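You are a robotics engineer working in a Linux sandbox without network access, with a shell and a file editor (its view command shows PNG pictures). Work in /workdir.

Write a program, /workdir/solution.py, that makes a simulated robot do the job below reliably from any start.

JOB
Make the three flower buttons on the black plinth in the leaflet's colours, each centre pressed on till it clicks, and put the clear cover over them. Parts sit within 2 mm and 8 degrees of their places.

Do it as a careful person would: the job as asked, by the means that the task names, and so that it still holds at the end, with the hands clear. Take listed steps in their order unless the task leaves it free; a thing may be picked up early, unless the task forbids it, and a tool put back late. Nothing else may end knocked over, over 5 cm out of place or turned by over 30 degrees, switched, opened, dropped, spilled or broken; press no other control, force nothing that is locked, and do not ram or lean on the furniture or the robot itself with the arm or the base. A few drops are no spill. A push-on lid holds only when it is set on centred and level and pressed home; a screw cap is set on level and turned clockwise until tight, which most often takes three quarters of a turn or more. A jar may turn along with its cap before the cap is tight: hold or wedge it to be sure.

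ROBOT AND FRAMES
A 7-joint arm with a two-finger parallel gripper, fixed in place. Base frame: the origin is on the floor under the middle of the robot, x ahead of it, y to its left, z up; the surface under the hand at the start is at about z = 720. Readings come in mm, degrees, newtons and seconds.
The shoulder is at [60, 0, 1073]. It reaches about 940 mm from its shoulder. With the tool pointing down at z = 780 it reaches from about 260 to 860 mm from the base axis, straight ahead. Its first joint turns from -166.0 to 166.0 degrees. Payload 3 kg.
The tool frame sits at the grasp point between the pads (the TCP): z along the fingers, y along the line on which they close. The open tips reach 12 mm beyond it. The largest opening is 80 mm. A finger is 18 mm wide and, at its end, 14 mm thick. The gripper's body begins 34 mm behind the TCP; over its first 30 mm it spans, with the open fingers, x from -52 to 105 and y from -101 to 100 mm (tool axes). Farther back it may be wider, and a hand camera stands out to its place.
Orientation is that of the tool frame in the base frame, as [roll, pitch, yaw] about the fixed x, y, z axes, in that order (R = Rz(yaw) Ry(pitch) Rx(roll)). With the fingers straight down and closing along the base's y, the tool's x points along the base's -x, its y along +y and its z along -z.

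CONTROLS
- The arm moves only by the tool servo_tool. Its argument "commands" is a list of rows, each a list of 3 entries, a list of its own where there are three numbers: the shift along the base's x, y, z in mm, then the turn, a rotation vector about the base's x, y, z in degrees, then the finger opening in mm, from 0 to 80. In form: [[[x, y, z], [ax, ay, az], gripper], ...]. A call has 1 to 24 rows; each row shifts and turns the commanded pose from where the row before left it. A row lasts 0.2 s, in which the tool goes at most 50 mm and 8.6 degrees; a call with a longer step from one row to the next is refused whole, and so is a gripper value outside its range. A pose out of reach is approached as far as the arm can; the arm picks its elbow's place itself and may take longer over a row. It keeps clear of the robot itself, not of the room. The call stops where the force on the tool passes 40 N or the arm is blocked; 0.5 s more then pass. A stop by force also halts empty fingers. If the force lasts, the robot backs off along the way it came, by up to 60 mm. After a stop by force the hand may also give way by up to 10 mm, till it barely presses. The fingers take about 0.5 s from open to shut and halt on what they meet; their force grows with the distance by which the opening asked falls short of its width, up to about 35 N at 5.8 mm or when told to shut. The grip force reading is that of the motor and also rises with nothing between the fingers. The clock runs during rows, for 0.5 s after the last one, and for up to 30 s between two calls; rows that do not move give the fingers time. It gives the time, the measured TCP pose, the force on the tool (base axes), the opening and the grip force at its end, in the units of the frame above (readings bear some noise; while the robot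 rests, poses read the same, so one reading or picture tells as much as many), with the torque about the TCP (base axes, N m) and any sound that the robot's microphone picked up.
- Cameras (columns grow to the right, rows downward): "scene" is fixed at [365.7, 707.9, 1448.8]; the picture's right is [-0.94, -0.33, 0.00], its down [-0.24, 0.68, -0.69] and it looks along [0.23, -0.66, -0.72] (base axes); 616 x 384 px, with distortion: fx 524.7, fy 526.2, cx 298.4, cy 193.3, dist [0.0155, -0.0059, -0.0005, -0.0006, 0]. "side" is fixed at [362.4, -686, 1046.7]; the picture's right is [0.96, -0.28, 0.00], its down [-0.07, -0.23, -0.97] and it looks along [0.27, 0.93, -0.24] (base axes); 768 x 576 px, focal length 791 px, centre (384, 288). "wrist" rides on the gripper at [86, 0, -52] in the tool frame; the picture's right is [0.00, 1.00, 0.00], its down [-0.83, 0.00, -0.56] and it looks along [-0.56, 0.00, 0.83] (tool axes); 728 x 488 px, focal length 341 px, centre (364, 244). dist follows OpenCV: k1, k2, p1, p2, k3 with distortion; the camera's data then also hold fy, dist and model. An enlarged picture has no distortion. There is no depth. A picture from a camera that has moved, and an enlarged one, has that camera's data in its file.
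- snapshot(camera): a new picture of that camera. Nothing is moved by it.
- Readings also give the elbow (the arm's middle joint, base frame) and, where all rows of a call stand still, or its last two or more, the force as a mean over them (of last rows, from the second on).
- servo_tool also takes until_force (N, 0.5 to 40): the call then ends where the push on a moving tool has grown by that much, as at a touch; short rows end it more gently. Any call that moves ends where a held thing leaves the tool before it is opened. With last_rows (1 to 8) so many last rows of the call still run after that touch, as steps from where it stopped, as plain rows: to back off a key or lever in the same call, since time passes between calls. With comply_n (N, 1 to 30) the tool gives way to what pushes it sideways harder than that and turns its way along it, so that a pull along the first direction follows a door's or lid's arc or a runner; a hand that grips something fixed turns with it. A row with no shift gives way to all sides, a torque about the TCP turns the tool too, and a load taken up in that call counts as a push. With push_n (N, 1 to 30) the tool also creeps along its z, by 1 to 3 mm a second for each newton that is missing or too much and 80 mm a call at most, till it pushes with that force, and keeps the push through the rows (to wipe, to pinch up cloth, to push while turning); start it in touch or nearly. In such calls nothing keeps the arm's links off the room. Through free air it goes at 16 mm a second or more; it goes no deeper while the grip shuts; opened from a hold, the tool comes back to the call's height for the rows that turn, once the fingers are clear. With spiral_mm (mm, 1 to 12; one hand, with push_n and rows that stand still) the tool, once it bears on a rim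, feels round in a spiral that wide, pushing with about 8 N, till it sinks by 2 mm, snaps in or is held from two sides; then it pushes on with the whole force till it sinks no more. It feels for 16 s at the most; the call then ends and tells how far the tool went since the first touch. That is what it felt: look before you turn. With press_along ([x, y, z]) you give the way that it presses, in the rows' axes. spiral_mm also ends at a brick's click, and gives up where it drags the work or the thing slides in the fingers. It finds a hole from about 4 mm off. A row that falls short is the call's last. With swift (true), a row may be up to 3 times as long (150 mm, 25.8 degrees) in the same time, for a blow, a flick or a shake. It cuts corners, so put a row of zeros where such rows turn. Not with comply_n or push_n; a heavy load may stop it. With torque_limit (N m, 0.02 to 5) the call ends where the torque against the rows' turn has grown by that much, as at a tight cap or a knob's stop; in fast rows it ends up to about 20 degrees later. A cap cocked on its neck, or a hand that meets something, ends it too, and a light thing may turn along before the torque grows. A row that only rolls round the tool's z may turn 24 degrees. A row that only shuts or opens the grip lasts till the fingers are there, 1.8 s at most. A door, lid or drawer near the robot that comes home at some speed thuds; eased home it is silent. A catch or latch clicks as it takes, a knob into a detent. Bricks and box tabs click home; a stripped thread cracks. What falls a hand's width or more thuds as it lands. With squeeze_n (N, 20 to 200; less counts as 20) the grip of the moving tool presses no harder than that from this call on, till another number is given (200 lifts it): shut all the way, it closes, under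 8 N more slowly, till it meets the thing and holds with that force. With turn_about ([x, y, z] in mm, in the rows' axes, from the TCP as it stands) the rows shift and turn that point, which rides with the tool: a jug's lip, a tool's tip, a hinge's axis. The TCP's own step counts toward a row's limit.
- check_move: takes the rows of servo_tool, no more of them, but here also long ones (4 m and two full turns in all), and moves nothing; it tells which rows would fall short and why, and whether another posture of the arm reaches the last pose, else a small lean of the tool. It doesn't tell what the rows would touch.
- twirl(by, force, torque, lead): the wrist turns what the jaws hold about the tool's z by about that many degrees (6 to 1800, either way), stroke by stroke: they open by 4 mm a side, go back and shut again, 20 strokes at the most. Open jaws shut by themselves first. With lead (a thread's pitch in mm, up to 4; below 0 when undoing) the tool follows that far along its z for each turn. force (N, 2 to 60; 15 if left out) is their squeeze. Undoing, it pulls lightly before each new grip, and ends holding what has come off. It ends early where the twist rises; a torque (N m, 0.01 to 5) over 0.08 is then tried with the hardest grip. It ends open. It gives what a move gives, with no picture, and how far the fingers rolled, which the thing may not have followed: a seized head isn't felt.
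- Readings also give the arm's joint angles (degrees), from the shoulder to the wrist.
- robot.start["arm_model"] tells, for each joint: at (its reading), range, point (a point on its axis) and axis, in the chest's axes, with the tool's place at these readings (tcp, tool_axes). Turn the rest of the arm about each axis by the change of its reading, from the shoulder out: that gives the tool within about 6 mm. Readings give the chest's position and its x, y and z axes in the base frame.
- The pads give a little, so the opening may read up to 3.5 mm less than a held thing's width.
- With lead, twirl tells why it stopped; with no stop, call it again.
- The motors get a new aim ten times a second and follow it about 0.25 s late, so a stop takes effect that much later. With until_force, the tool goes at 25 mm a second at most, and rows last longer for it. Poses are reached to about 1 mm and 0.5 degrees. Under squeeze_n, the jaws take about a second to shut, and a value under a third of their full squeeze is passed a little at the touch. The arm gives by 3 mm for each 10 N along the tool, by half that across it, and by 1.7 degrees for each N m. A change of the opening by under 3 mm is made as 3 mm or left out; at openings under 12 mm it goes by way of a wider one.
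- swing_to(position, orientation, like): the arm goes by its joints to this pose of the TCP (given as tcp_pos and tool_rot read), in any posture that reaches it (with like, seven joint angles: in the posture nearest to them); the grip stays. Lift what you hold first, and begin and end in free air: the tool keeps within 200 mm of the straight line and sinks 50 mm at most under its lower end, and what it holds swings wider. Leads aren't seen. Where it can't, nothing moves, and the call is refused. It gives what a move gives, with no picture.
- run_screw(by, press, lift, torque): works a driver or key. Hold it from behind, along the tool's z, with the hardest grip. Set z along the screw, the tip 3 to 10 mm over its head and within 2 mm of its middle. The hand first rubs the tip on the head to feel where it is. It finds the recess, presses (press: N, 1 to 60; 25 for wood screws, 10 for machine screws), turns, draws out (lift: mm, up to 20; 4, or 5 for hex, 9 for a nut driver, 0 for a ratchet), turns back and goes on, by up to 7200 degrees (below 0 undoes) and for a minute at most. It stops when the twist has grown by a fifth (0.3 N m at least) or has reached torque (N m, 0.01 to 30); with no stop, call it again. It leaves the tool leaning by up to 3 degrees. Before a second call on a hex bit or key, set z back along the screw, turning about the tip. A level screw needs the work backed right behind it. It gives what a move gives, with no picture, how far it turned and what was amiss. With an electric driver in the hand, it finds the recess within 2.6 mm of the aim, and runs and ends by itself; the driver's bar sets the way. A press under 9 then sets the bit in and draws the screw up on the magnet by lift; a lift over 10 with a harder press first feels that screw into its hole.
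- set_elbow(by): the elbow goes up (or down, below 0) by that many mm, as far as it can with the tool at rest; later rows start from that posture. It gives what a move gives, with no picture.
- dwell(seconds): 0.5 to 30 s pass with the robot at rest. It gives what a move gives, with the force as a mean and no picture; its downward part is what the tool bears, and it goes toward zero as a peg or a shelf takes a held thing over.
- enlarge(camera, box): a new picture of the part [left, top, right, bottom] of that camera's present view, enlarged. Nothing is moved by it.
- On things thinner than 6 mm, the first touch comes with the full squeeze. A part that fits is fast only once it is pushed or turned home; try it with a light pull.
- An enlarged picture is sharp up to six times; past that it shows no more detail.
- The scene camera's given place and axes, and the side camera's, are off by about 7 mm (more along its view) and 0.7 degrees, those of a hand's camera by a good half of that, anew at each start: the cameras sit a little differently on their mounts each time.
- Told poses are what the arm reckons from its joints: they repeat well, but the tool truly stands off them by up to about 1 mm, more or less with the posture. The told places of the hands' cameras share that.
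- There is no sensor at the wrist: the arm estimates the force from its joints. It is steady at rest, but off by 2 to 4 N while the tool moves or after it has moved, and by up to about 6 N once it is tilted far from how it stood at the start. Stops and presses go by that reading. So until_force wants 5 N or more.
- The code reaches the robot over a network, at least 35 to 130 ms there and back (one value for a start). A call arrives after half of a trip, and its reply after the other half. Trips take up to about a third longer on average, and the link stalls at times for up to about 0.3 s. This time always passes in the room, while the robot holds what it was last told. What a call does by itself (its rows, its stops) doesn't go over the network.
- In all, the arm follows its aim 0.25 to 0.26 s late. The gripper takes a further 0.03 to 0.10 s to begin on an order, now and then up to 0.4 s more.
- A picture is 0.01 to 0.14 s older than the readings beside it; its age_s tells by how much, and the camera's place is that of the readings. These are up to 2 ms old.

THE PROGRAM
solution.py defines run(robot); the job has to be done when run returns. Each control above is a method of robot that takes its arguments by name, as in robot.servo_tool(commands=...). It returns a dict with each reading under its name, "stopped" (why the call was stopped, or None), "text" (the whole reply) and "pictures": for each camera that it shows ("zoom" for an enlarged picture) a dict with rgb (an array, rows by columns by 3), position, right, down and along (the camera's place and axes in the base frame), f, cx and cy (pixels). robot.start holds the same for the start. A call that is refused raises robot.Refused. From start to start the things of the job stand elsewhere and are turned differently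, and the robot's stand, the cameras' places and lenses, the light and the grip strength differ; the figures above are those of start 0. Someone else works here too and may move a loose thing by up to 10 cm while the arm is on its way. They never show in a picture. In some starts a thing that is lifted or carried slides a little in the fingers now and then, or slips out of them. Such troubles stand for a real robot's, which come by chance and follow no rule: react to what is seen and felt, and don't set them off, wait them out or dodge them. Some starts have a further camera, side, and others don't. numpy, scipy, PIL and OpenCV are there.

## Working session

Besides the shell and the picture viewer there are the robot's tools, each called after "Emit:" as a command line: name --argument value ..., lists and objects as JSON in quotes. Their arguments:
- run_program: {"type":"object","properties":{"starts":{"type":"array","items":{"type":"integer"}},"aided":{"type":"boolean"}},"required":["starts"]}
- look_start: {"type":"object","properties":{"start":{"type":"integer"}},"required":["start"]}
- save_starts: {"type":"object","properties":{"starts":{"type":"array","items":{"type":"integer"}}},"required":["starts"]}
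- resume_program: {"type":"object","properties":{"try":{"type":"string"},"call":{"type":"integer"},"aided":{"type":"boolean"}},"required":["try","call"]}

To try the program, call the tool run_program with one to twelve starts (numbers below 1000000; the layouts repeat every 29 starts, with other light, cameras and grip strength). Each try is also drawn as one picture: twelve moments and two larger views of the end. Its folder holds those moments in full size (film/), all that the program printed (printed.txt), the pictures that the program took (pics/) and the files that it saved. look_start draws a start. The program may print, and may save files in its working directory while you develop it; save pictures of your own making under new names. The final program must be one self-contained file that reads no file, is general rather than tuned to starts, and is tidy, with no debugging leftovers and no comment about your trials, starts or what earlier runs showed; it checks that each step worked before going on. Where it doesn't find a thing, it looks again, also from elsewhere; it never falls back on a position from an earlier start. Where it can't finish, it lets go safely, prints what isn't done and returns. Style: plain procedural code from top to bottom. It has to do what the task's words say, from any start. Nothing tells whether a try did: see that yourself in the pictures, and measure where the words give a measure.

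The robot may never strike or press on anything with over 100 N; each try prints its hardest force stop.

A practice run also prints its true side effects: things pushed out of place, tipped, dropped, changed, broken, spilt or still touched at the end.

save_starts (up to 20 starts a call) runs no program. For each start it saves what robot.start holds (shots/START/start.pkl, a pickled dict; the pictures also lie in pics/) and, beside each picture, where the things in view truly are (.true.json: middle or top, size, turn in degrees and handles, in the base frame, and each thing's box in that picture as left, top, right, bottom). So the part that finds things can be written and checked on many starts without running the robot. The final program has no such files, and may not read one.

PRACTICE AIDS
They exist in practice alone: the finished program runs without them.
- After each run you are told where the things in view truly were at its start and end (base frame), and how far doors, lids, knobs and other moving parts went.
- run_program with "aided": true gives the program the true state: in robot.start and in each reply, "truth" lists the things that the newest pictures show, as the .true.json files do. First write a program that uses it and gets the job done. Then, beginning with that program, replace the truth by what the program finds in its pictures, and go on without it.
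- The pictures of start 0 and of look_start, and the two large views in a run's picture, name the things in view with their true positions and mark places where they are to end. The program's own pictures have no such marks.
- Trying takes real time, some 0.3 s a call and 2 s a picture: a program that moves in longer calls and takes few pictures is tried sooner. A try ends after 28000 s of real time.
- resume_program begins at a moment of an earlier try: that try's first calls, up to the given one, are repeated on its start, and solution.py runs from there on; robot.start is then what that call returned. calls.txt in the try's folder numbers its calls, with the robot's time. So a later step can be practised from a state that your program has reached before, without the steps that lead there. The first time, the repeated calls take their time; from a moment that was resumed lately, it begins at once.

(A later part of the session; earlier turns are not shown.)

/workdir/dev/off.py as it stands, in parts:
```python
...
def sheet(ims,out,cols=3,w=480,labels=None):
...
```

Emit:
run_program --starts '[189]' --aided true

```text
start 189: the program ran to its end; ended at 450 s after 358 calls; force stops 0; side effects: none; picture: runs/081_start189/film.png
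truly, at the start (base frame, mm): sample plinth middle [709.0, -8.0, 733.0], turned -93.0 degrees; button back middle [840.0, 18.0, 730.0], turned -171.0 degrees; large orange petal ring middle [734.0, 237.0, 742.0], turned -83.0 degrees; small white petal ring middle [818.0, 177.0, 742.0], turned -52.0 degrees; button back middle [809.0, -193.0, 730.0], turned -170.0 degrees; large pink petal ring middle [809.0, 246.0, 742.0], turned -66.0 degrees; small yellow petal ring middle [669.0, 159.0, 742.0], turned -35.0 degrees; button back middle [856.0, -102.0, 730.0], turned 114.0 degrees; large green petal ring middle [661.0, 228.0, 742.0], turned -49.0 degrees; small red petal ring middle [744.0, 169.0, 742.0], turned -18.0 degrees; clear cover middle [540.0, -29.0, 737.0], turned -77.0 degrees; button centre middle [466.0, -102.0, 725.0], turned -65.0 degrees; button centre middle [628.0, -194.0, 725.0], turned -65.0 degrees; button centre middle [549.0, -181.0, 725.0], turned -46.0 degrees; green sieve middle [630.0, -307.0, 734.0], turned -81.0 degrees; orange sieve middle [630.0, -427.0, 734.0], turned -96.0 degrees
truly, at the end (base frame, mm): sample plinth middle [709.0, -8.0, 733.0], turned -93.0 degrees; button back middle [709.0, -8.0, 751.0], turned -171.0 degrees; large orange petal ring middle [713.0, 46.0, 751.0], turned -22.0 degrees; small white petal ring middle [713.0, 47.0, 754.0], turned 15.0 degrees; button back middle [712.0, 47.0, 751.0], turned -135.0 degrees; large pink petal ring middle [710.0, -8.0, 751.0], turned -22.0 degrees; small yellow petal ring middle [710.0, -8.0, 754.0], turned 14.0 degrees; button back middle [706.0, -63.0, 751.0], turned 120.0 degrees; large green petal ring middle [707.0, -62.0, 751.0], turned 52.0 degrees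; small red petal ring middle [706.0, -64.0, 754.0], turned -56.0 degrees; clear cover middle [709.0, -8.0, 757.0], turned 87.0 degrees; button centre middle [709.0, -8.0, 761.0], turned -49.0 degrees; button centre middle [706.0, -63.0, 761.0], turned -98.0 degrees; button centre middle [712.0, 47.0, 761.0], turned -29.0 degrees; parts rail middle [715.0, -145.0, 729.0], turned 0.0 degrees; green sieve middle [630.0, -307.0, 734.0], turned -81.0 degrees
```

Emit:
save_starts --starts '[400,401,402,403,404,405,406,407,408,409,410,411,412,413,414,415,416,417,418,419]'

```text
shots/400: start.pkl, pics/000_scene.true.json, pics/000_wrist.true.json, pics/000_side.true.json
shots/401: start.pkl, pics/000_scene.true.json, pics/000_wrist.true.json, pics/000_side.true.json
shots/402: start.pkl, pics/000_scene.true.json, pics/000_wrist.true.json, pics/000_side.true.json
shots/403: start.pkl, pics/000_scene.true.json, pics/000_wrist.true.json, pics/000_side.true.json
shots/404: start.pkl, pics/000_scene.true.json, pics/000_wrist.true.json, pics/000_side.true.json
shots/405: start.pkl, pics/000_scene.true.json, pics/000_wrist.true.json, pics/000_side.true.json
shots/406: start.pkl, pics/000_scene.true.json, pics/000_wrist.true.json, pics/000_side.true.json
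shots/407: start.pkl, pics/000_scene.true.json, pics/000_wrist.true.json, pics/000_side.true.json
shots/408: start.pkl, pics/000_scene.true.json, pics/000_wrist.true.json, pics/000_side.true.json
shots/409: start.pkl, pics/000_scene.true.json, pics/000_wrist.true.json, pics/000_side.true.json
shots/410: start.pkl, pics/000_scene.true.json, pics/000_wrist.true.json, pics/000_side.true.json
shots/411: start.pkl, pics/000_scene.true.json, pics/000_wrist.true.json, pics/000_side.true.json
shots/412: start.pkl, pics/000_scene.true.json, pics/000_wrist.true.json, pics/000_side.true.json
shots/413: start.pkl, pics/000_scene.true.json, pics/000_wrist.true.json, pics/000_side.true.json
shots/414: start.pkl, pics/000_scene.true.json, pics/000_wrist.true.json, pics/000_side.true.json
shots/415: start.pkl, pics/000_scene.true.json, pics/000_wrist.true.json, pics/000_side.true.json
shots/416: start.pkl, pics/000_scene.true.json, pics/000_wrist.true.json, pics/000_side.true.json
shots/417: start.pkl, pics/000_scene.true.json, pics/000_wrist.true.json, pics/000_side.true.json
shots/418: start.pkl, pics/000_scene.true.json, pics/000_wrist.true.json, pics/000_side.true.json
shots/419: start.pkl, pics/000_scene.true.json, pics/000_wrist.true.json, pics/000_side.true.json
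```

Emit:
save_starts --starts '[420,421,422,423,424,425,426,427,428,429,430,431,432,433,434,435,436,437,438,439]'

```text
shots/420: start.pkl, pics/000_scene.true.json, pics/000_wrist.true.json, pics/000_side.true.json
shots/421: start.pkl, pics/000_scene.true.json, pics/000_wrist.true.json, pics/000_side.true.json
shots/422: start.pkl, pics/000_scene.true.json, pics/000_wrist.true.json, pics/000_side.true.json
shots/423: start.pkl, pics/000_scene.true.json, pics/000_wrist.true.json, pics/000_side.true.json
shots/424: start.pkl, pics/000_scene.true.json, pics/000_wrist.true.json, pics/000_side.true.json
shots/425: start.pkl, pics/000_scene.true.json, pics/000_wrist.true.json, pics/000_side.true.json
shots/426: start.pkl, pics/000_scene.true.json, pics/000_wrist.true.json, pics/000_side.true.json
shots/427: start.pkl, pics/000_scene.true.json, pics/000_wrist.true.json, pics/000_side.true.json
shots/428: start.pkl, pics/000_scene.true.json, pics/000_wrist.true.json, pics/000_side.true.json
shots/429: start.pkl, pics/000_scene.true.json, pics/000_wrist.true.json, pics/000_side.true.json
shots/430: start.pkl, pics/000_scene.true.json, pics/000_wrist.true.json, pics/000_side.true.json
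shots/431: start.pkl, pics/000_scene.true.json, pics/000_wrist.true.json, pics/000_side.true.json
shots/432: start.pkl, pics/000_scene.true.json, pics/000_wrist.true.json, pics/000_side.true.json
shots/433: start.pkl, pics/000_scene.true.json, pics/000_wrist.true.json, pics/000_side.true.json
shots/434: start.pkl, pics/000_scene.true.json, pics/000_wrist.true.json, pics/000_side.true.json
shots/435: start.pkl, pics/000_scene.true.json, pics/000_wrist.true.json, pics/000_side.true.json
shots/436: start.pkl, pics/000_scene.true.json, pics/000_wrist.true.json, pics/000_side.true.json
shots/437: start.pkl, pics/000_scene.true.json, pics/000_wrist.true.json, pics/000_side.true.json
shots/438: start.pkl, pics/000_scene.true.json, pics/000_wrist.true.json, pics/000_side.true.json
shots/439: start.pkl, pics/000_scene.true.json, pics/000_wrist.true.json, pics/000_side.true.json
```

Emit:
save_starts --starts '[440,441,442,443,444,445,446,447,448,449,450,451,452,453,454,455,456,457,458,459]'

```text
shots/440: start.pkl, pics/000_scene.true.json, pics/000_wrist.true.json, pics/000_side.true.json
shots/441: start.pkl, pics/000_scene.true.json, pics/000_wrist.true.json, pics/000_side.true.json
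shots/442: start.pkl, pics/000_scene.true.json, pics/000_wrist.true.json, pics/000_side.true.json
shots/443: start.pkl, pics/000_scene.true.json, pics/000_wrist.true.json, pics/000_side.true.json
shots/444: start.pkl, pics/000_scene.true.json, pics/000_wrist.true.json, pics/000_side.true.json
shots/445: start.pkl, pics/000_scene.true.json, pics/000_wrist.true.json, pics/000_side.true.json
shots/446: start.pkl, pics/000_scene.true.json, pics/000_wrist.true.json, pics/000_side.true.json
shots/447: start.pkl, pics/000_scene.true.json, pics/000_wrist.true.json, pics/000_side.true.json
shots/448: start.pkl, pics/000_scene.true.json, pics/000_wrist.true.json, pics/000_side.true.json
shots/449: start.pkl, pics/000_scene.true.json, pics/000_wrist.true.json, pics/000_side.true.json
shots/450: start.pkl, pics/000_scene.true.json, pics/000_wrist.true.json, pics/000_side.true.json
shots/451: start.pkl, pics/000_scene.true.json, pics/000_wrist.true.json, pics/000_side.true.json
shots/452: start.pkl, pics/000_scene.true.json, pics/000_wrist.true.json, pics/000_side.true.json
shots/453: start.pkl, pics/000_scene.true.json, pics/000_wrist.true.json, pics/000_side.true.json
shots/454: start.pkl, pics/000_scene.true.json, pics/000_wrist.true.json, pics/000_side.true.json
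shots/455: start.pkl, pics/000_scene.true.json, pics/000_wrist.true.json, pics/000_side.true.json
shots/456: start.pkl, pics/000_scene.true.json, pics/000_wrist.true.json, pics/000_side.true.json
shots/457: start.pkl, pics/000_scene.true.json, pics/000_wrist.true.json, pics/000_side.true.json
shots/458: start.pkl, pics/000_scene.true.json, pics/000_wrist.true.json, pics/000_side.true.json
shots/459: start.pkl, pics/000_scene.true.json, pics/000_wrist.true.json, pics/000_side.true.json
```

Emit:
save_starts --starts '[460,461,462,463,464,465,466,467,468,469,470,471,472,473,474,475,476,477,478,479]'

```text
shots/460: start.pkl, pics/000_scene.true.json, pics/000_wrist.true.json, pics/000_side.true.json
shots/461: start.pkl, pics/000_scene.true.json, pics/000_wrist.true.json, pics/000_side.true.json
shots/462: start.pkl, pics/000_scene.true.json, pics/000_wrist.true.json, pics/000_side.true.json
shots/463: start.pkl, pics/000_scene.true.json, pics/000_wrist.true.json, pics/000_side.true.json
shots/464: start.pkl, pics/000_scene.true.json, pics/000_wrist.true.json, pics/000_side.true.json
shots/465: start.pkl, pics/000_scene.true.json, pics/000_wrist.true.json, pics/000_side.true.json
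shots/466: start.pkl, pics/000_scene.true.json, pics/000_wrist.true.json, pics/000_side.true.json
shots/467: start.pkl, pics/000_scene.true.json, pics/000_wrist.true.json, pics/000_side.true.json
shots/468: start.pkl, pics/000_scene.true.json, pics/000_wrist.true.json, pics/000_side.true.json
shots/469: start.pkl, pics/000_scene.true.json, pics/000_wrist.true.json, pics/000_side.true.json
shots/470: start.pkl, pics/000_scene.true.json, pics/000_wrist.true.json, pics/000_side.true.json
shots/471: start.pkl, pics/000_scene.true.json, pics/000_wrist.true.json, pics/000_side.true.json
shots/472: start.pkl, pics/000_scene.true.json, pics/000_wrist.true.json, pics/000_side.true.json
shots/473: start.pkl, pics/000_scene.true.json, pics/000_wrist.true.json, pics/000_side.true.json
shots/474: start.pkl, pics/000_scene.true.json, pics/000_wrist.true.json, pics/000_side.true.json
shots/475: start.pkl, pics/000_scene.true.json, pics/000_wrist.true.json, pics/000_side.true.json
shots/476: start.pkl, pics/000_scene.true.json, pics/000_wrist.true.json, pics/000_side.true.json
shots/477: start.pkl, pics/000_scene.true.json, pics/000_wrist.true.json, pics/000_side.true.json
shots/478: start.pkl, pics/000_scene.true.json, pics/000_wrist.true.json, pics/000_side.true.json
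shots/479: start.pkl, pics/000_scene.true.json, pics/000_wrist.true.json, pics/000_side.true.json
```

```bash
cd /workdir/dev; cat > r9.py <<'E'
exec(open('/workdir/dev/off.py').read())
N=list(range(400,480)); ims=[cv2.imread('/workdir/shots/%d/pics/000_scene.png'%n)[:,:,::-1] for n in N]
ims=[cv2.resize(im,(616,384))[60:330,120:500].copy() for im in ims]
sheet(ims,'m.png',10,195,N)
E
python3 r9.py
```

```text
(no output)
```

View /workdir/dev/m.png

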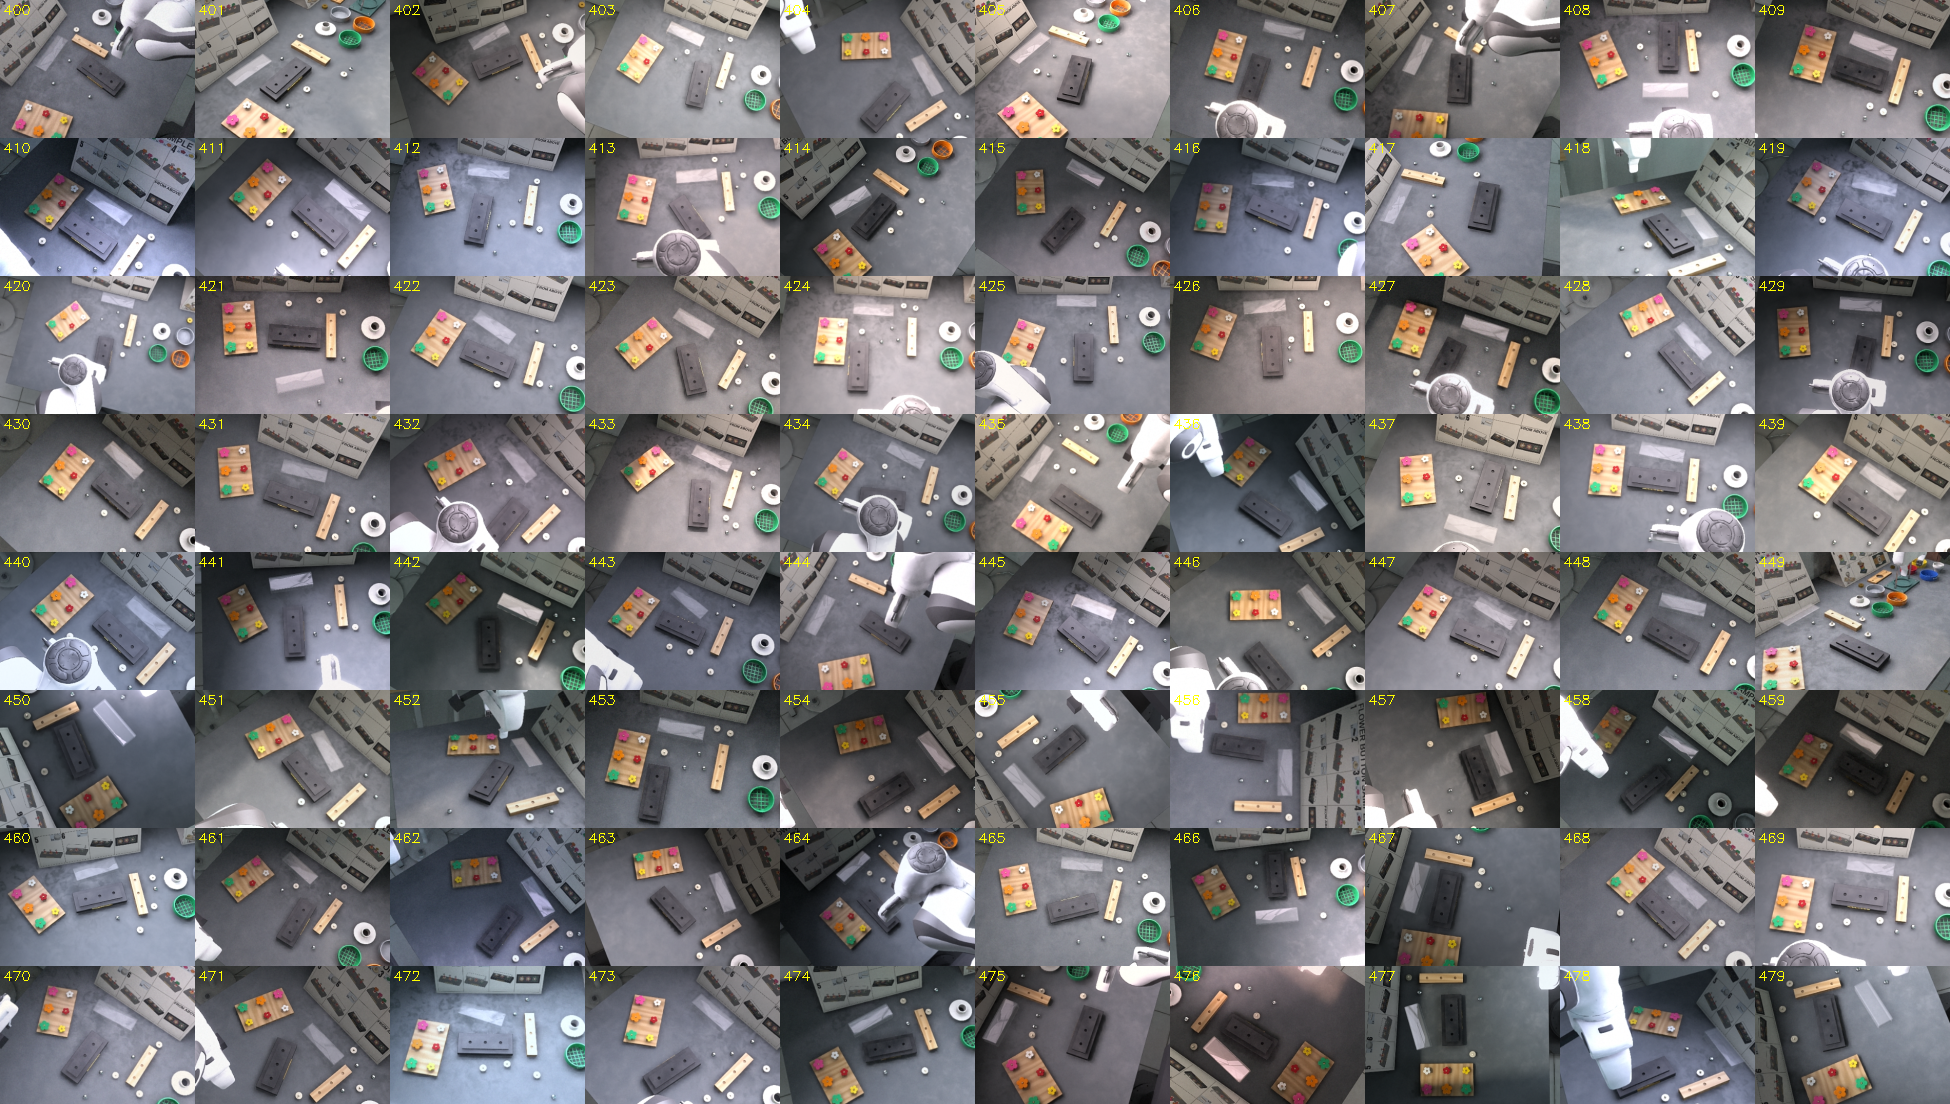

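Emit:
run_program --starts '[410,433,442,450,458,459,464,476]' --aided true

```text
start 410: the program ran to its end; ended at 473 s after 364 calls; force stops 0; side effects: none; picture: runs/086_start410/film.png
truly, at the start (base frame, mm): sample plinth middle [695.0, 10.0, 733.0], turned -90.0 degrees; button back middle [823.0, -170.0, 730.0], turned 102.0 degrees; large orange petal ring middle [733.0, 225.0, 742.0], turned -88.0 degrees; small white petal ring middle [811.0, 158.0, 742.0], turned -57.0 degrees; button back middle [587.0, 125.0, 730.0], turned 115.0 degrees; large pink petal ring middle [808.0, 228.0, 742.0], turned -71.0 degrees; small yellow petal ring middle [661.0, 153.0, 742.0], turned -40.0 degrees; button back middle [713.0, -188.0, 730.0], turned -48.0 degrees; large green petal ring middle [659.0, 222.0, 742.0], turned -54.0 degrees; small red petal ring middle [736.0, 156.0, 742.0], turned -23.0 degrees; clear cover middle [820.0, 10.0, 737.0], turned -92.0 degrees; button centre middle [549.0, 19.0, 725.0], turned 176.0 degrees; button centre middle [617.0, -79.0, 725.0], turned -157.0 degrees; button centre middle [760.0, 38.0, 725.0], turned 160.0 degrees; parts rail middle [715.0, -145.0, 729.0], turned 0.0 degrees
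truly, at the end (base frame, mm): sample plinth middle [695.0, 10.0, 733.0], turned -90.0 degrees; button back middle [695.0, 10.0, 751.0], turned 114.0 degrees; large orange petal ring middle [696.0, 65.0, 751.0], turned -19.0 degrees; small white petal ring middle [696.0, 66.0, 754.0], turned 17.0 degrees; button back middle [695.0, 65.0, 751.0], turned 105.0 degrees; large pink petal ring middle [696.0, 9.0, 751.0], turned -22.0 degrees; small yellow petal ring middle [696.0, 10.0, 754.0], turned 16.0 degrees; button back middle [695.0, -44.0, 751.0], turned -40.0 degrees; large green petal ring middle [694.0, -45.0, 751.0], turned -164.0 degrees; small red petal ring middle [696.0, -45.0, 754.0], turned -55.0 degrees; clear cover middle [695.0, 10.0, 757.0], turned -90.0 degrees; button centre middle [695.0, -44.0, 761.0], turned 171.0 degrees; button centre middle [695.0, 10.0, 761.0], turned -149.0 degrees; button centre middle [695.0, 65.0, 761.0], turned 163.0 degrees; parts rail middle [715.0, -145.0, 729.0], turned 0.0 degrees; green sieve middle [630.0, -307.0, 734.0], turned -81.0 degrees

start 433: the program ran to its end; ended at 458 s after 369 calls; force stops 0; side effects: none; picture: runs/086_start433/film.png
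truly, at the start (base frame, mm): sample plinth middle [558.0, 16.0, 733.0], turned 15.0 degrees; button back middle [522.0, -150.0, 730.0], turned -179.0 degrees; large orange petal ring middle [649.0, 307.0, 742.0], turned -120.0 degrees; small white petal ring middle [680.0, 209.0, 742.0], turned -89.0 degrees; button back middle [765.0, -159.0, 730.0], turned -173.0 degrees; large pink petal ring middle [715.0, 270.0, 742.0], turned -103.0 degrees; small yellow petal ring middle [550.0, 284.0, 742.0], turned -72.0 degrees; button back middle [538.0, -105.0, 730.0], turned -58.0 degrees; large green petal ring middle [585.0, 344.0, 742.0], turned -86.0 degrees; small red petal ring middle [616.0, 246.0, 742.0], turned -55.0 degrees; clear cover middle [760.0, 30.0, 737.0], turned -99.0 degrees; button centre middle [795.0, -180.0, 725.0], turned 84.0 degrees; button centre middle [484.0, -125.0, 725.0], turned 36.0 degrees; button centre middle [703.0, -178.0, 725.0], turned 41.0 degrees; green sieve middle [580.0, -257.0, 734.0], turned -81.0 degrees; orange sieve middle [580.0, -377.0, 734.0], turned -96.0 degrees
truly, at the end (base frame, mm): sample plinth middle [558.0, 16.0, 733.0], turned 15.0 degrees; button back middle [558.0, 15.0, 751.0], turned -157.0 degrees; large orange petal ring middle [504.0, 1.0, 751.0], turned -129.0 degrees; small white petal ring middle [505.0, 1.0, 754.0], turned -93.0 degrees; button back middle [611.0, 30.0, 751.0], turned -158.0 degrees; large pink petal ring middle [558.0, 14.0, 751.0], turned -129.0 degrees; small yellow petal ring middle [559.0, 14.0, 754.0], turned -93.0 degrees; button back middle [505.0, 2.0, 751.0], turned -48.0 degrees; large green petal ring middle [610.0, 29.0, 751.0], turned -128.0 degrees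; small red petal ring middle [611.0, 29.0, 754.0], turned -92.0 degrees; clear cover middle [557.0, 16.0, 757.0], turned -165.0 degrees; button centre middle [505.0, 2.0, 761.0], turned 94.0 degrees; button centre middle [558.0, 15.0, 761.0], turned 50.0 degrees; button centre middle [611.0, 30.0, 761.0], turned 86.0 degrees; parts rail middle [665.0, -95.0, 729.0], turned 0.0 degrees; peg board middle [633.0, 278.0, 733.0], turned -120.0 degrees

start 442: the program ran to its end; ended at 925 s after 566 calls; force stops 0; side effects: none; picture: runs/086_start442/film.png
truly, at the start (base frame, mm): sample plinth middle [558.0, 225.0, 733.0], turned 29.0 degrees; button back middle [733.0, -21.0, 730.0], turned 75.0 degrees; large orange petal ring middle [668.0, 471.0, 742.0], turned -105.0 degrees; small white petal ring middle [723.0, 385.0, 742.0], turned -74.0 degrees; button back middle [815.0, 94.0, 730.0], turned 168.0 degrees; large pink petal ring middle [741.0, 452.0, 742.0], turned -88.0 degrees; small yellow petal ring middle [578.0, 424.0, 742.0], turned -57.0 degrees; button back middle [550.0, 93.0, 730.0], turned 61.0 degrees; large green petal ring middle [596.0, 491.0, 742.0], turned -71.0 degrees; small red petal ring middle [651.0, 404.0, 742.0], turned -40.0 degrees; clear cover middle [736.0, 182.0, 737.0], turned -89.0 degrees; button centre middle [682.0, 11.0, 725.0], turned 135.0 degrees; button centre middle [801.0, -22.0, 725.0], turned 96.0 degrees; button centre middle [785.0, 45.0, 725.0], turned -7.0 degrees; green sieve middle [580.0, -107.0, 734.0], turned -81.0 degrees; orange sieve middle [580.0, -227.0, 734.0], turned -96.0 degrees
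truly, at the end (base frame, mm): sample plinth middle [558.0, 225.0, 733.0], turned 29.0 degrees; button back middle [557.0, 225.0, 751.0], turned 96.0 degrees; large orange petal ring middle [509.0, 198.0, 751.0], turned -115.0 degrees; small white petal ring middle [510.0, 198.0, 754.0], turned -79.0 degrees; button back middle [605.0, 252.0, 751.0], turned -180.0 degrees; large pink petal ring middle [557.0, 224.0, 751.0], turned -115.0 degrees; small yellow petal ring middle [557.0, 225.0, 754.0], turned -79.0 degrees; button back middle [510.0, 199.0, 751.0], turned 70.0 degrees; large green petal ring middle [604.0, 251.0, 751.0], turned -114.0 degrees; small red petal ring middle [606.0, 252.0, 754.0], turned -6.0 degrees; clear cover middle [558.0, 226.0, 757.0], turned -151.0 degrees; button centre middle [605.0, 252.0, 761.0], turned -119.0 degrees; button centre middle [510.0, 199.0, 761.0], turned 111.0 degrees; button centre middle [557.0, 225.0, 761.0], turned 43.0 degrees; parts rail middle [665.0, 55.0, 729.0], turned 0.0 degrees; peg board middle [659.0, 440.0, 733.0], turned -105.0 degrees

start 450: the program ran to its end; ended at 516 s after 375 calls; force stops 0; side effects: none; picture: runs/086_start450/film.png
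truly, at the start (base frame, mm): sample plinth middle [709.0, -8.0, 733.0], turned -93.0 degrees; button back middle [840.0, 18.0, 730.0], turned -171.0 degrees; large orange petal ring middle [734.0, 237.0, 742.0], turned -83.0 degrees; small white petal ring middle [818.0, 177.0, 742.0], turned -52.0 degrees; button back middle [809.0, -193.0, 730.0], turned -170.0 degrees; large pink petal ring middle [809.0, 246.0, 742.0], turned -66.0 degrees; small yellow petal ring middle [669.0, 159.0, 742.0], turned -35.0 degrees; button back middle [856.0, -102.0, 730.0], turned 114.0 degrees; large green petal ring middle [661.0, 228.0, 742.0], turned -49.0 degrees; small red petal ring middle [744.0, 168.0, 742.0], turned -18.0 degrees; clear cover middle [540.0, -29.0, 737.0], turned -77.0 degrees; button centre middle [466.0, -103.0, 725.0], turned -65.0 degrees; button centre middle [628.0, -194.0, 725.0], turned -65.0 degrees; button centre middle [549.0, -182.0, 725.0], turned -46.0 degrees; parts rail middle [715.0, -145.0, 729.0], turned 0.0 degrees; green sieve middle [630.0, -307.0, 734.0], turned -81.0 degrees
truly, at the end (base frame, mm): sample plinth middle [709.0, -8.0, 733.0], turned -93.0 degrees; button back middle [706.0, -63.0, 751.0], turned -174.0 degrees; large orange petal ring middle [713.0, 47.0, 751.0], turned -22.0 degrees; small white petal ring middle [712.0, 48.0, 754.0], turned 14.0 degrees; button back middle [712.0, 47.0, 751.0], turned -137.0 degrees; large pink petal ring middle [710.0, -8.0, 751.0], turned -21.0 degrees; small yellow petal ring middle [710.0, -7.0, 754.0], turned 15.0 degrees; button back middle [709.0, -7.0, 751.0], turned 120.0 degrees; large green petal ring middle [706.0, -62.0, 751.0], turned 52.0 degrees; small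 red petal ring middle [707.0, -63.0, 754.0], turned 16.0 degrees; clear cover middle [708.0, -8.0, 757.0], turned 87.0 degrees; button centre middle [712.0, 47.0, 761.0], turned -46.0 degrees; button centre middle [706.0, -63.0, 761.0], turned -108.0 degrees; button centre middle [709.0, -7.0, 761.0], turned -24.0 degrees; parts rail middle [715.0, -145.0, 729.0], turned 0.0 degrees; green sieve middle [630.0, -307.0, 734.0], turned -81.0 degrees

start 458: the program ran to its end; ended at 462 s after 365 calls; force stops 0; side effects: none; picture: runs/086_start458/film.png
truly, at the start (base frame, mm): sample plinth middle [552.0, -1.0, 733.0], turned 173.0 degrees; button back middle [765.0, -138.0, 730.0], turned 33.0 degrees; large orange petal ring middle [634.0, 320.0, 742.0], turned -78.0 degrees; small white petal ring middle [722.0, 268.0, 742.0], turned -47.0 degrees; button back middle [635.0, -126.0, 730.0], turned -172.0 degrees; large pink petal ring middle [708.0, 336.0, 742.0], turned -61.0 degrees; small yellow petal ring middle [576.0, 237.0, 742.0], turned -30.0 degrees; button back middle [584.0, -159.0, 730.0], turned -177.0 degrees; large green petal ring middle [561.0, 305.0, 742.0], turned -44.0 degrees; small red petal ring middle [649.0, 253.0, 742.0], turned -13.0 degrees; clear cover middle [780.0, 27.0, 737.0], turned -88.0 degrees; button centre middle [541.0, 102.0, 725.0], turned -130.0 degrees; button centre middle [702.0, 133.0, 725.0], turned 73.0 degrees; button centre middle [704.0, 9.0, 725.0], turned 100.0 degrees; peg board middle [641.0, 288.0, 733.0], turned -78.0 degrees; parts rail middle [665.0, -95.0, 729.0], turned 0.0 degrees
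truly, at the end (base frame, mm): sample plinth middle [552.0, -1.0, 733.0], turned 173.0 degrees; button back middle [552.0, -1.0, 751.0], turned 53.0 degrees; large orange petal ring middle [606.0, -9.0, 751.0], turned -116.0 degrees; small white petal ring middle [606.0, -8.0, 754.0], turned -80.0 degrees; button back middle [498.0, 6.0, 751.0], turned -75.0 degrees; large pink petal ring middle [551.0, -2.0, 751.0], turned -115.0 degrees; small yellow petal ring middle [552.0, -2.0, 754.0], turned -79.0 degrees; button back middle [607.0, -8.0, 751.0], turned -161.0 degrees; large green petal ring middle [497.0, 5.0, 751.0], turned -114.0 degrees; small red petal ring middle [498.0, 6.0, 754.0], turned -6.0 degrees; clear cover middle [553.0, 0.0, 757.0], turned 173.0 degrees; button centre middle [607.0, -8.0, 761.0], turned -137.0 degrees; button centre middle [552.0, -1.0, 761.0], turned 61.0 degrees; button centre middle [498.0, 6.0, 761.0], turned 104.0 degrees; parts rail middle [665.0, -95.0, 729.0], turned 0.0 degrees; green sieve middle [580.0, -257.0, 734.0], turned -81.0 degrees

start 459: the program ran to its end; ended at 524 s after 385 calls; force stops 0; side effects: none; picture: runs/086_start459/film.png
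truly, at the start (base frame, mm): sample plinth middle [704.0, 219.0, 733.0], turned -92.0 degrees; button back middle [807.0, 0.0, 730.0], turned -144.0 degrees; large orange petal ring middle [650.0, 463.0, 742.0], turned -87.0 degrees; small white petal ring middle [728.0, 397.0, 742.0], turned -56.0 degrees; button back middle [618.0, 210.0, 730.0], turned -19.0 degrees; large pink petal ring middle [725.0, 467.0, 742.0], turned -70.0 degrees; small yellow petal ring middle [579.0, 390.0, 742.0], turned -39.0 degrees; button back middle [552.0, 66.0, 730.0], turned 136.0 degrees; large green petal ring middle [575.0, 459.0, 742.0], turned -53.0 degrees; small red petal ring middle [654.0, 394.0, 742.0], turned -22.0 degrees; clear cover middle [825.0, 284.0, 737.0], turned -96.0 degrees; button centre middle [627.0, 306.0, 725.0], turned 174.0 degrees; button centre middle [785.0, 148.0, 725.0], turned 179.0 degrees; button centre middle [546.0, 23.0, 725.0], turned 148.0 degrees; peg board middle [651.0, 430.0, 733.0], turned -87.0 degrees
truly, at the end (base frame, mm): sample plinth middle [704.0, 219.0, 733.0], turned -92.0 degrees; button back middle [702.0, 163.0, 751.0], turned -94.0 degrees; large orange petal ring middle [707.0, 272.0, 751.0], turned -91.0 degrees; small white petal ring middle [707.0, 274.0, 754.0], turned 16.0 degrees; button back middle [705.0, 219.0, 751.0], turned -24.0 degrees; large pink petal ring middle [706.0, 218.0, 751.0], turned -20.0 degrees; small yellow petal ring middle [706.0, 219.0, 754.0], turned 16.0 degrees; button back middle [707.0, 273.0, 751.0], turned 162.0 degrees; large green petal ring middle [703.0, 162.0, 751.0], turned -19.0 degrees; small red petal ring middle [703.0, 163.0, 754.0], turned 17.0 degrees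; clear cover middle [705.0, 218.0, 757.0], turned -92.0 degrees; button centre middle [707.0, 273.0, 761.0], turned 174.0 degrees; button centre middle [702.0, 163.0, 761.0], turned -175.0 degrees; button centre middle [705.0, 219.0, 761.0], turned 127.0 degrees; parts rail middle [715.0, 55.0, 729.0], turned 0.0 degrees; green sieve middle [630.0, -107.0, 734.0], turned -81.0 degrees

start 464: the program ran to its end; ended at 511 s after 389 calls; force stops 0; side effects: none; picture: runs/086_start464/film.png
truly, at the start (base frame, mm): sample plinth middle [544.0, 162.0, 733.0], turned 0.0 degrees; button back middle [706.0, 70.0, 730.0], turned -160.0 degrees; large orange petal ring middle [599.0, 338.0, 742.0], turned -87.0 degrees; small white petal ring middle [678.0, 273.0, 742.0], turned -56.0 degrees; button back middle [639.0, 46.0, 730.0], turned 107.0 degrees; large pink petal ring middle [674.0, 342.0, 742.0], turned -70.0 degrees; small yellow petal ring middle [528.0, 265.0, 742.0], turned -39.0 degrees; button back middle [745.0, -133.0, 730.0], turned -66.0 degrees; large green petal ring middle [524.0, 334.0, 742.0], turned -53.0 degrees; small red petal ring middle [603.0, 269.0, 742.0], turned -22.0 degrees; clear cover middle [774.0, 108.0, 737.0], turned -86.0 degrees; button centre middle [782.0, -64.0, 725.0], turned -152.0 degrees; button centre middle [671.0, -112.0, 725.0], turned -86.0 degrees; button centre middle [825.0, -109.0, 725.0], turned -112.0 degrees; peg board middle [600.0, 305.0, 733.0], turned -87.0 degrees; parts rail middle [665.0, -45.0, 729.0], turned 0.0 degrees
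truly, at the end (base frame, mm): sample plinth middle [544.0, 162.0, 733.0], turned 0.0 degrees; button back middle [544.0, 161.0, 751.0], turned -156.0 degrees; large orange petal ring middle [487.0, 162.0, 751.0], turned -144.0 degrees; small white petal ring middle [488.0, 162.0, 754.0], turned -108.0 degrees; button back middle [489.0, 162.0, 751.0], turned 114.0 degrees; large pink petal ring middle [544.0, 160.0, 751.0], turned -72.0 degrees; small yellow petal ring middle [544.0, 161.0, 754.0], turned -36.0 degrees; button back middle [599.0, 162.0, 751.0], turned -26.0 degrees; large green petal ring middle [599.0, 161.0, 751.0], turned -72.0 degrees; small red petal ring middle [600.0, 162.0, 754.0], turned -35.0 degrees; clear cover middle [543.0, 163.0, 757.0], turned -180.0 degrees; button centre middle [544.0, 161.0, 761.0], turned -128.0 degrees; button centre middle [599.0, 162.0, 761.0], turned -67.0 degrees; button centre middle [489.0, 162.0, 761.0], turned -159.0 degrees; peg board middle [600.0, 305.0, 733.0], turned -87.0 degrees; parts rail middle [665.0, -45.0, 729.0], turned 0.0 degrees

start 476: the program ran to its end; ended at 458 s after 346 calls; force stops 0; side effects: none; picture: runs/086_start476/film.png
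truly, at the start (base frame, mm): sample plinth middle [652.0, 124.0, 733.0], turned -86.0 degrees; button back middle [527.0, -23.0, 730.0], turned -112.0 degrees; large orange petal ring middle [653.0, 389.0, 742.0], turned -91.0 degrees; small white petal ring middle [728.0, 318.0, 742.0], turned -60.0 degrees; button back middle [798.0, -12.0, 730.0], turned 161.0 degrees; large pink petal ring middle [729.0, 388.0, 742.0], turned -74.0 degrees; small yellow petal ring middle [578.0, 320.0, 742.0], turned -43.0 degrees; button back middle [576.0, 101.0, 730.0], turned 71.0 degrees; large green petal ring middle [579.0, 390.0, 742.0], turned -57.0 degrees; small red petal ring middle [653.0, 320.0, 742.0], turned -26.0 degrees; clear cover middle [765.0, 112.0, 737.0], turned -97.0 degrees; button centre middle [736.0, -98.0, 725.0], turned 137.0 degrees; button centre middle [497.0, 122.0, 725.0], turned -173.0 degrees; button centre middle [506.0, 18.0, 725.0], turned -169.0 degrees; parts rail middle [665.0, -45.0, 729.0], turned 0.0 degrees; peg board middle [653.0, 356.0, 733.0], turned -91.0 degrees
truly, at the end (base frame, mm): sample plinth middle [652.0, 124.0, 733.0], turned -86.0 degrees; button back middle [649.0, 178.0, 751.0], turned -98.0 degrees; large orange petal ring middle [649.0, 177.0, 751.0], turned -86.0 degrees; small white petal ring middle [650.0, 179.0, 754.0], turned 22.0 degrees; button back middle [657.0, 69.0, 751.0], turned -168.0 degrees; large pink petal ring middle [654.0, 124.0, 751.0], turned -14.0 degrees; small yellow petal ring middle [654.0, 124.0, 754.0], turned 22.0 degrees; button back middle [653.0, 124.0, 751.0], turned 74.0 degrees; large green petal ring middle [659.0, 69.0, 751.0], turned -14.0 degrees; small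 red petal ring middle [658.0, 69.0, 754.0], turned 22.0 degrees; clear cover middle [653.0, 123.0, 757.0], turned -86.0 degrees; button centre middle [653.0, 124.0, 761.0], turned -143.0 degrees; button centre middle [657.0, 69.0, 761.0], turned -178.0 degrees; button centre middle [649.0, 178.0, 761.0], turned -136.0 degrees; parts rail middle [665.0, -45.0, 729.0], turned 0.0 degrees; green sieve middle [580.0, -207.0, 734.0], turned -81.0 degrees
```

```bash
cd /workdir/dev; python3 sm.py 082 | cut -c1-260
```

```text
(no output)
```

```bash
cd /workdir/dev; python3 sm.py 086 | cut -c1-330
```

```text
086_start410 L4 done 13 cpu 48 t473 snaps3 OK13 y4 | 313:draw 317:pick-cover 349:DOWN
086_start433 L27 done 13 cpu 47 t458 snaps3 OK13 y1 | 322:draw 326:pick-cover 354:DOWN
086_start442 L7 done 13 cpu 173 t925 snaps3 OK13 y1 | 154:ins-large 157:place-large 171:S+ 185:ASIDE 185:TURN 200:S+ 217:ASIDE 217:TURN 218:REACH 233:S+ 250:ASIDE 250:place-large 250:APART 264:S+ 295:S+ 485:SLIP 487:place-cover 500:S+ 529:DOWN
086_start450 L15 done 13 cpu 67 t516 snaps3 OK13 y1 | 38:SLIP 38:ins-back 41:place-back 54:S+ 54:FINISH+ 356:DOWN
086_start458 L23 done 13 cpu 48 t462 snaps3 OK13 y1 | 319:draw 323:pick-cover 350:DOWN
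086_start459 L24 done 13 cpu 69 t523 snaps3 OK13 y1 | 187:SLIP 189:place-small 203:S+ 333:draw 337:pick-cover 366:DOWN
086_start464 L0 done 13 cpu 62 t511 snaps3 OK13 y1 | 101:ins-large 256:pick-centre 259:INSP-centre 273:surv 339:draw 343:pick-cover 374:DOWN
086_start476 L12 done 13 cpu 47 t458 snaps3 OK13 y0 | 331:DOWN
```

```bash
cd /workdir/dev; cat lg.sh; ./lg.sh 086_start442 143 158 230
```

```text
#!/bin/bash
# lg.sh run from to [width]
awk -v a=$2 -v b=$3 '{c=substr($1,2)+0} c>=a && c<=b' /workdir/runs/$1/log.txt | sed -e 's/  */ /g' -e 's/, / /g' -e "s/{'until_force': 6.0}/UF/" -e 's/: the force on the tool changed by as much as was asked.*//' -e 's/agree //' -e 's/servo /s/' | cut -c1-${4:-170}
[143 210s] see_plinth seats 0.98 [556.87 225.62 747.5 ] yaw 29.2 tilt 0.0 | tool [ 51.69 -17.94 44.27] yaw 161.7 tilt 179.5 pic 143
[143 210s] z 747.5 747.3
[143 210s] turns {1: 0}
[144 210s] see_seat post 0.81 [605.02 252.57 750.34] yaw 29.2 tilt 0.0 | tool [-0.69 -0.59 41.61] yaw 161.6 tilt 179.5 pic 144
[145 210s] see_held large 0.99 [-0.22 -1.2 8.34] yaw -125.9 tilt 179.2 | tool [-0.22 -1.2 8.34] yaw -125.9 tilt 179.2 pic 145
[145 210s] HELD large [-0.22 -1.2 8.34] yaw -125.9 tilt 179.2
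[146 212s] s2 g0 [603.8 253.3 774.1] [179.0 -0.2 -168.6] F [0.0 -1.3 0.1] o 38.4 J [14 37 11 114 -11 29 20]
[147 213s] s2 g0 [604.8 254.1 774.2] [179.0 -0.2 -168.6] F [0.7 0.0 1.5] o 38.4 J [14 37 10 114 -11 29 20]
[148 214s] s2 g0 [605.1 253.6 774.0] [179.5 0.0 -168.6] F [-0.4 -0.6 1.3] o 38.4 J [14 37 10 114 -11 29 21]
[149 216s] s2 g0 [604.7 253.4 776.3] [179.2 -0.1 -168.7] F [-0.1 -0.5 3.3] o 20.2 J [14 37 10 114 -11 30 21]
[149 216s] NOTE LOST [('large' 'green' 2)] [605.12 252.38 767.94]
[150 217s] s2 g0 [605.3 253.4 776.3] [179.2 0.0 -168.8] F [0.4 -1.3 7.6] o 20.2 J [14 37 10 114 -11 29 21]
[151 218s] s2 g0 [605.8 253.6 776.3] [179.2 -0.1 -168.8] F [1.9 -0.2 11.4] o 20.2 J [14 37 10 114 -11 30 21]
[152 219s] s2 g0 [604.5 255.2 775.6] [179.2 0.0 -168.3] F [2.1 0.2 14.7] o 20.4 J [14 37 10 114 -11 29 20]
[153 220s] s2 g0 [605.4 253.2 776.0] [178.9 0.2 -168.8] F [-1.3 -0.4 17.5] o 20.2 J [14 37 10 114 -11 29 20]
[154 221s] s2 g0 [604.4 255.2 775.4] [179.2 0.1 -168.8] F [2.1 0.7 17.9] o 20.6 J [14 37 10 114 -11 29 21]
[154 221s] INSERT large False off [-0.18 1.62 15.2 ] F [ 2.1 0.7 17.9]
[155 223s] s6 g0 [601.9 252.3 785.3] [179.7 -0.6 -168.8] F [-1.3 1.2 -0.7] o 19.9 J [14 36 10 115 -11 31 21]
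[156 224s] s3 g47 [601.9 252.3 785.3] [179.7 -0.6 -168.8] F [-1.2 1.5 -0.7] o 46.8 J [14 36 10 115 -11 31 21]
[157 226s] s4 g47 [602.0 252.1 817.6] [179.7 -0.6 -168.8] F [-0.1 -1.7 1.6] o 46.8 J [13 31 11 116 -10 34 20]
[157 226s] NOTE LEAVE large [605.12 252.38 767.94] yaw 0.0 tilt 0.0 TRUE [([601.0 259.0 758.0] -110.0 30)]
[157 226s] PLACE large green 2 False
[158 228s] s10 g80 [584.8 268.3 933.3] [-179.8 -0.4 143.0] F [-0.7 -2.1 0.0] o 79.8 J [22 17 5 118 -2 46 65]
```

```bash
cd /workdir/dev; sed -n 95,238p p3_motion.py
```

```text
def rows_of(changes):
    return [[[float(v) for v in change[:3]], [float(v) for v in change[3:]], float(state["grip"])] for change in changes]


def servo(changes, **options):
    """Send rows of (shift, turn); False if they were stopped."""
    rows = rows_of(changes)
    return all(note(state["robot"].servo_tool(commands=rows[first:first + 24], **options)) for first in range(0, len(rows), 24))


def poses_between(start, end, step, turn_step=7.5):
    (heading, lean), (last_heading, last_lean) = tool_angles(start), tool_angles(end)
    way = end[:3, 3] - start[:3, 3]
    angle = np.hypot(last_heading - heading, np.linalg.norm(last_lean - lean))
    count = int(np.ceil(max(np.linalg.norm(way) / step, angle / turn_step, 1.0)))
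    return [tool_pose(start[:3, 3] + t * way, heading + t * (last_heading - heading), lean + t * (last_lean - lean))
            for t in np.arange(1, count + 1) / count]


def move(*targets, step=35.0, rest=0, **options):
    """Go in straight lines through the targets; False if stopped on the way."""
    poses = [state["tool"]]
    for target in targets:
        poses += poses_between(poses[-1], target, step)
    return servo([difference(a, b) for a, b in zip(poses, poses[1:])] + [STILL] * rest, **options)


def rise(height, step=15.0, rest=0):
    return move(shift(z=height) @ state["tool"], step=step, rest=rest)


def settle(target, within=0.3):
    """Land on a target in free air. The arm skips tiny steps, so each correction rides on a small bob."""
    bob = np.array([0, 0, 2.5, 0, 0, 0])
    for attempt in range(8):
        miss = difference(state["tool"], target)
        if np.hypot(*miss[:2]) < within + 0.03 * attempt and abs(miss[2]) < 1.0 and np.linalg.norm(miss[3:]) < 0.6:
            return
        if np.linalg.norm(miss[:3]) > 10.0 or np.linalg.norm(miss[3:]) > 5.0 or not servo([bob + miss, -bob]):
            return


def lower(target, step=2.0, force=6.0):
    """Go down to the target, the last bit slowly, and stop at a touch: how far above it the tool ends."""
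    way = difference(state["tool"], target)
    length = max(np.linalg.norm(way[:3]), 1.0)
    marks = np.r_[np.linspace(0.0, max(length - 4.0, 0.0), int(length / step) + 1), np.linspace(max(length - 4.0, 0.0), length, 5)]
    servo([way * part / length for part in np.diff(marks) if part > 0.0], until_force=force)
    return state["tool"][2, 3] - target[2, 3]


def set_grip(opening):
    """Open or shut the fingers. Tips that rub on the table can stop them once."""
    state["grip"] = float(np.clip(opening, 0.0, 80.0))
    return servo([STILL] * 3) or servo([STILL] * 3)


def travel(target, opening=None):
    """Rise over the things, go across, keeping off the leaflet, and come down on the target: whether it got there."""
    if not holding():
        straighten()
    here, hand = state["tool"], np.vstack([BODY_POINTS, [0, 0, TIP], state["load"]])
    lowest = min(apply(pose, hand)[:, 2].min() - pose[2, 3] for pose in (here, target))
    height = max(TABLE + 62.0 - lowest, min(here[2, 3], target[2, 3]))
    start, end = (at_height(pose, max(pose[2, 3], height)) for pose in (here, target))
    across, needed = [end], min(12.0, leaflet_gap(start) - 1.0, leaflet_gap(end) - 1.0)
    for back in (30.0, 60.0, 90.0, 120.0):
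        way = [start] + across
        if min(leaflet_gap(pose) for a, b in zip(way, way[1:]) for pose in poses_between(a, b, 20.0)) >= needed:
            break
        across = [shift(*back * unit(state["leaflet"]["pose"][:3, 2] * [1, 1, 0])) @ pose for pose in (start, end)] + [end]
    if start[2, 3] > here[2, 3] + 3.0 and not move(start, step=20.0):
        return False
    if opening is not None and not holding():
        state["grip"] = opening
    return move(*across, target, rest=2) and np.linalg.norm(difference(state["tool"], target)) < 10.0


def reachable(*targets):
    poses = [state["tool"], *targets]
    reply = state["robot"].check_move(commands=rows_of([difference(a, b) for a, b in zip(poses, poses[1:])]))
    return "would fall short" not in reply


def swing(target):
    """Go to a pose in free air by the joints, into the arm's natural posture."""
    angles = Rotation.from_matrix(target[:3, :3]).as_euler("xyz", degrees=True)
    try:
        note(state["robot"].swing_to(position=target[:3, 3].tolist(), orientation=angles.tolist(),
                                     like=[bearing(target[:3, 3]), 0, 0, 130, 0, 50, 0]))
    except state["robot"].Refused:
        move(target)


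def straighten():
    """Leaning grips can leave the arm wound up or the wrist bent backward: draw back into free air and undo that."""
    tool, joints = state["tool"], state["joints"]
    side = bearing(tool[:3, 3])
    if abs(wrapped(joints[0] - side)) > 75.0 or joints[5] < 5.0:
        home = tool_pose(500.0 * direction(side) + [0, 0, TABLE + 280.0], side)
        move(at_height(tool, max(tool[2, 3], TABLE + 150.0)), shift(*home[:3, 3] - tool[:3, 3]) @ tool)
        swing(home)


def unwind(target):
    """Reach the first pose. An arm that begins behind the robot's mast has to come over the shoulder."""
    if state["tool"][0, 3] < 0 and not reachable(at_height(target, state["tool"][2, 3])):
        way = [state["tool"]] + [tool_pose(place, heading) for *place, heading in OVER_THE_SHOULDER]
        for start, end in zip(way, way[1:]):
            servo([difference(start, end) / 12] * 12)
    swing(target)


def look(points, margin):
    """The views (one or none) that the hand camera gives of these points, enlarged."""
    lens = state["lens"]
    pixels = project({**lens, "pose": state["tool"] @ state["camera"] @ state["mount"]}, points)
    distance = np.linalg.norm(np.mean(points, 0) - apply(state["tool"], state["camera"][:3, 3]))
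    size = np.array(lens["size"], float)
    low, high = pixels.min(0) - margin * lens["f"] / distance, pixels.max(0) + margin * lens["f"] / distance
    low, high = np.clip(low, 0, size), np.clip(high, 0, size)
    if (high - low < 6).any():
        return []
    half = size / 2 * np.clip(((high - low) / size).max(), 1 / 6, 1.0)
    middle = np.clip((low + high) / 2, half, size - half)
    box = [int(round(v)) for v in (*(middle - half), *(middle + half))]
    return [hand_view(state["robot"].enlarge(camera="wrist", box=box)["pictures"]["zoom"])]


def look_at(kind, pose, margin=6.0):
    return look(apply(pose, corners_of(kind)), margin)


def viewpoint(point, height, ahead, turned=0.0):
    """A free pose in reach with the TCP that high over the point and up to that far beyond it."""
    heading = bearing(point) + np.clip(45.0 + wrapped(turned - 45.0), -80.0, 170.0)
    pose = tool_pose(point + [0, 0, height] + ahead * direction(heading), heading)
    for _ in range(40):
        if spare_reach(pose) > 15.0 and leaflet_gap(pose) > 20.0:
            break
        pose = shift(*-6.0 * direction(bearing(point))) @ pose
    return shift(*max(330.0 - np.hypot(*pose[:2, 3]), 0.0) * direction(bearing(pose[:3, 3]))) @ pose
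```

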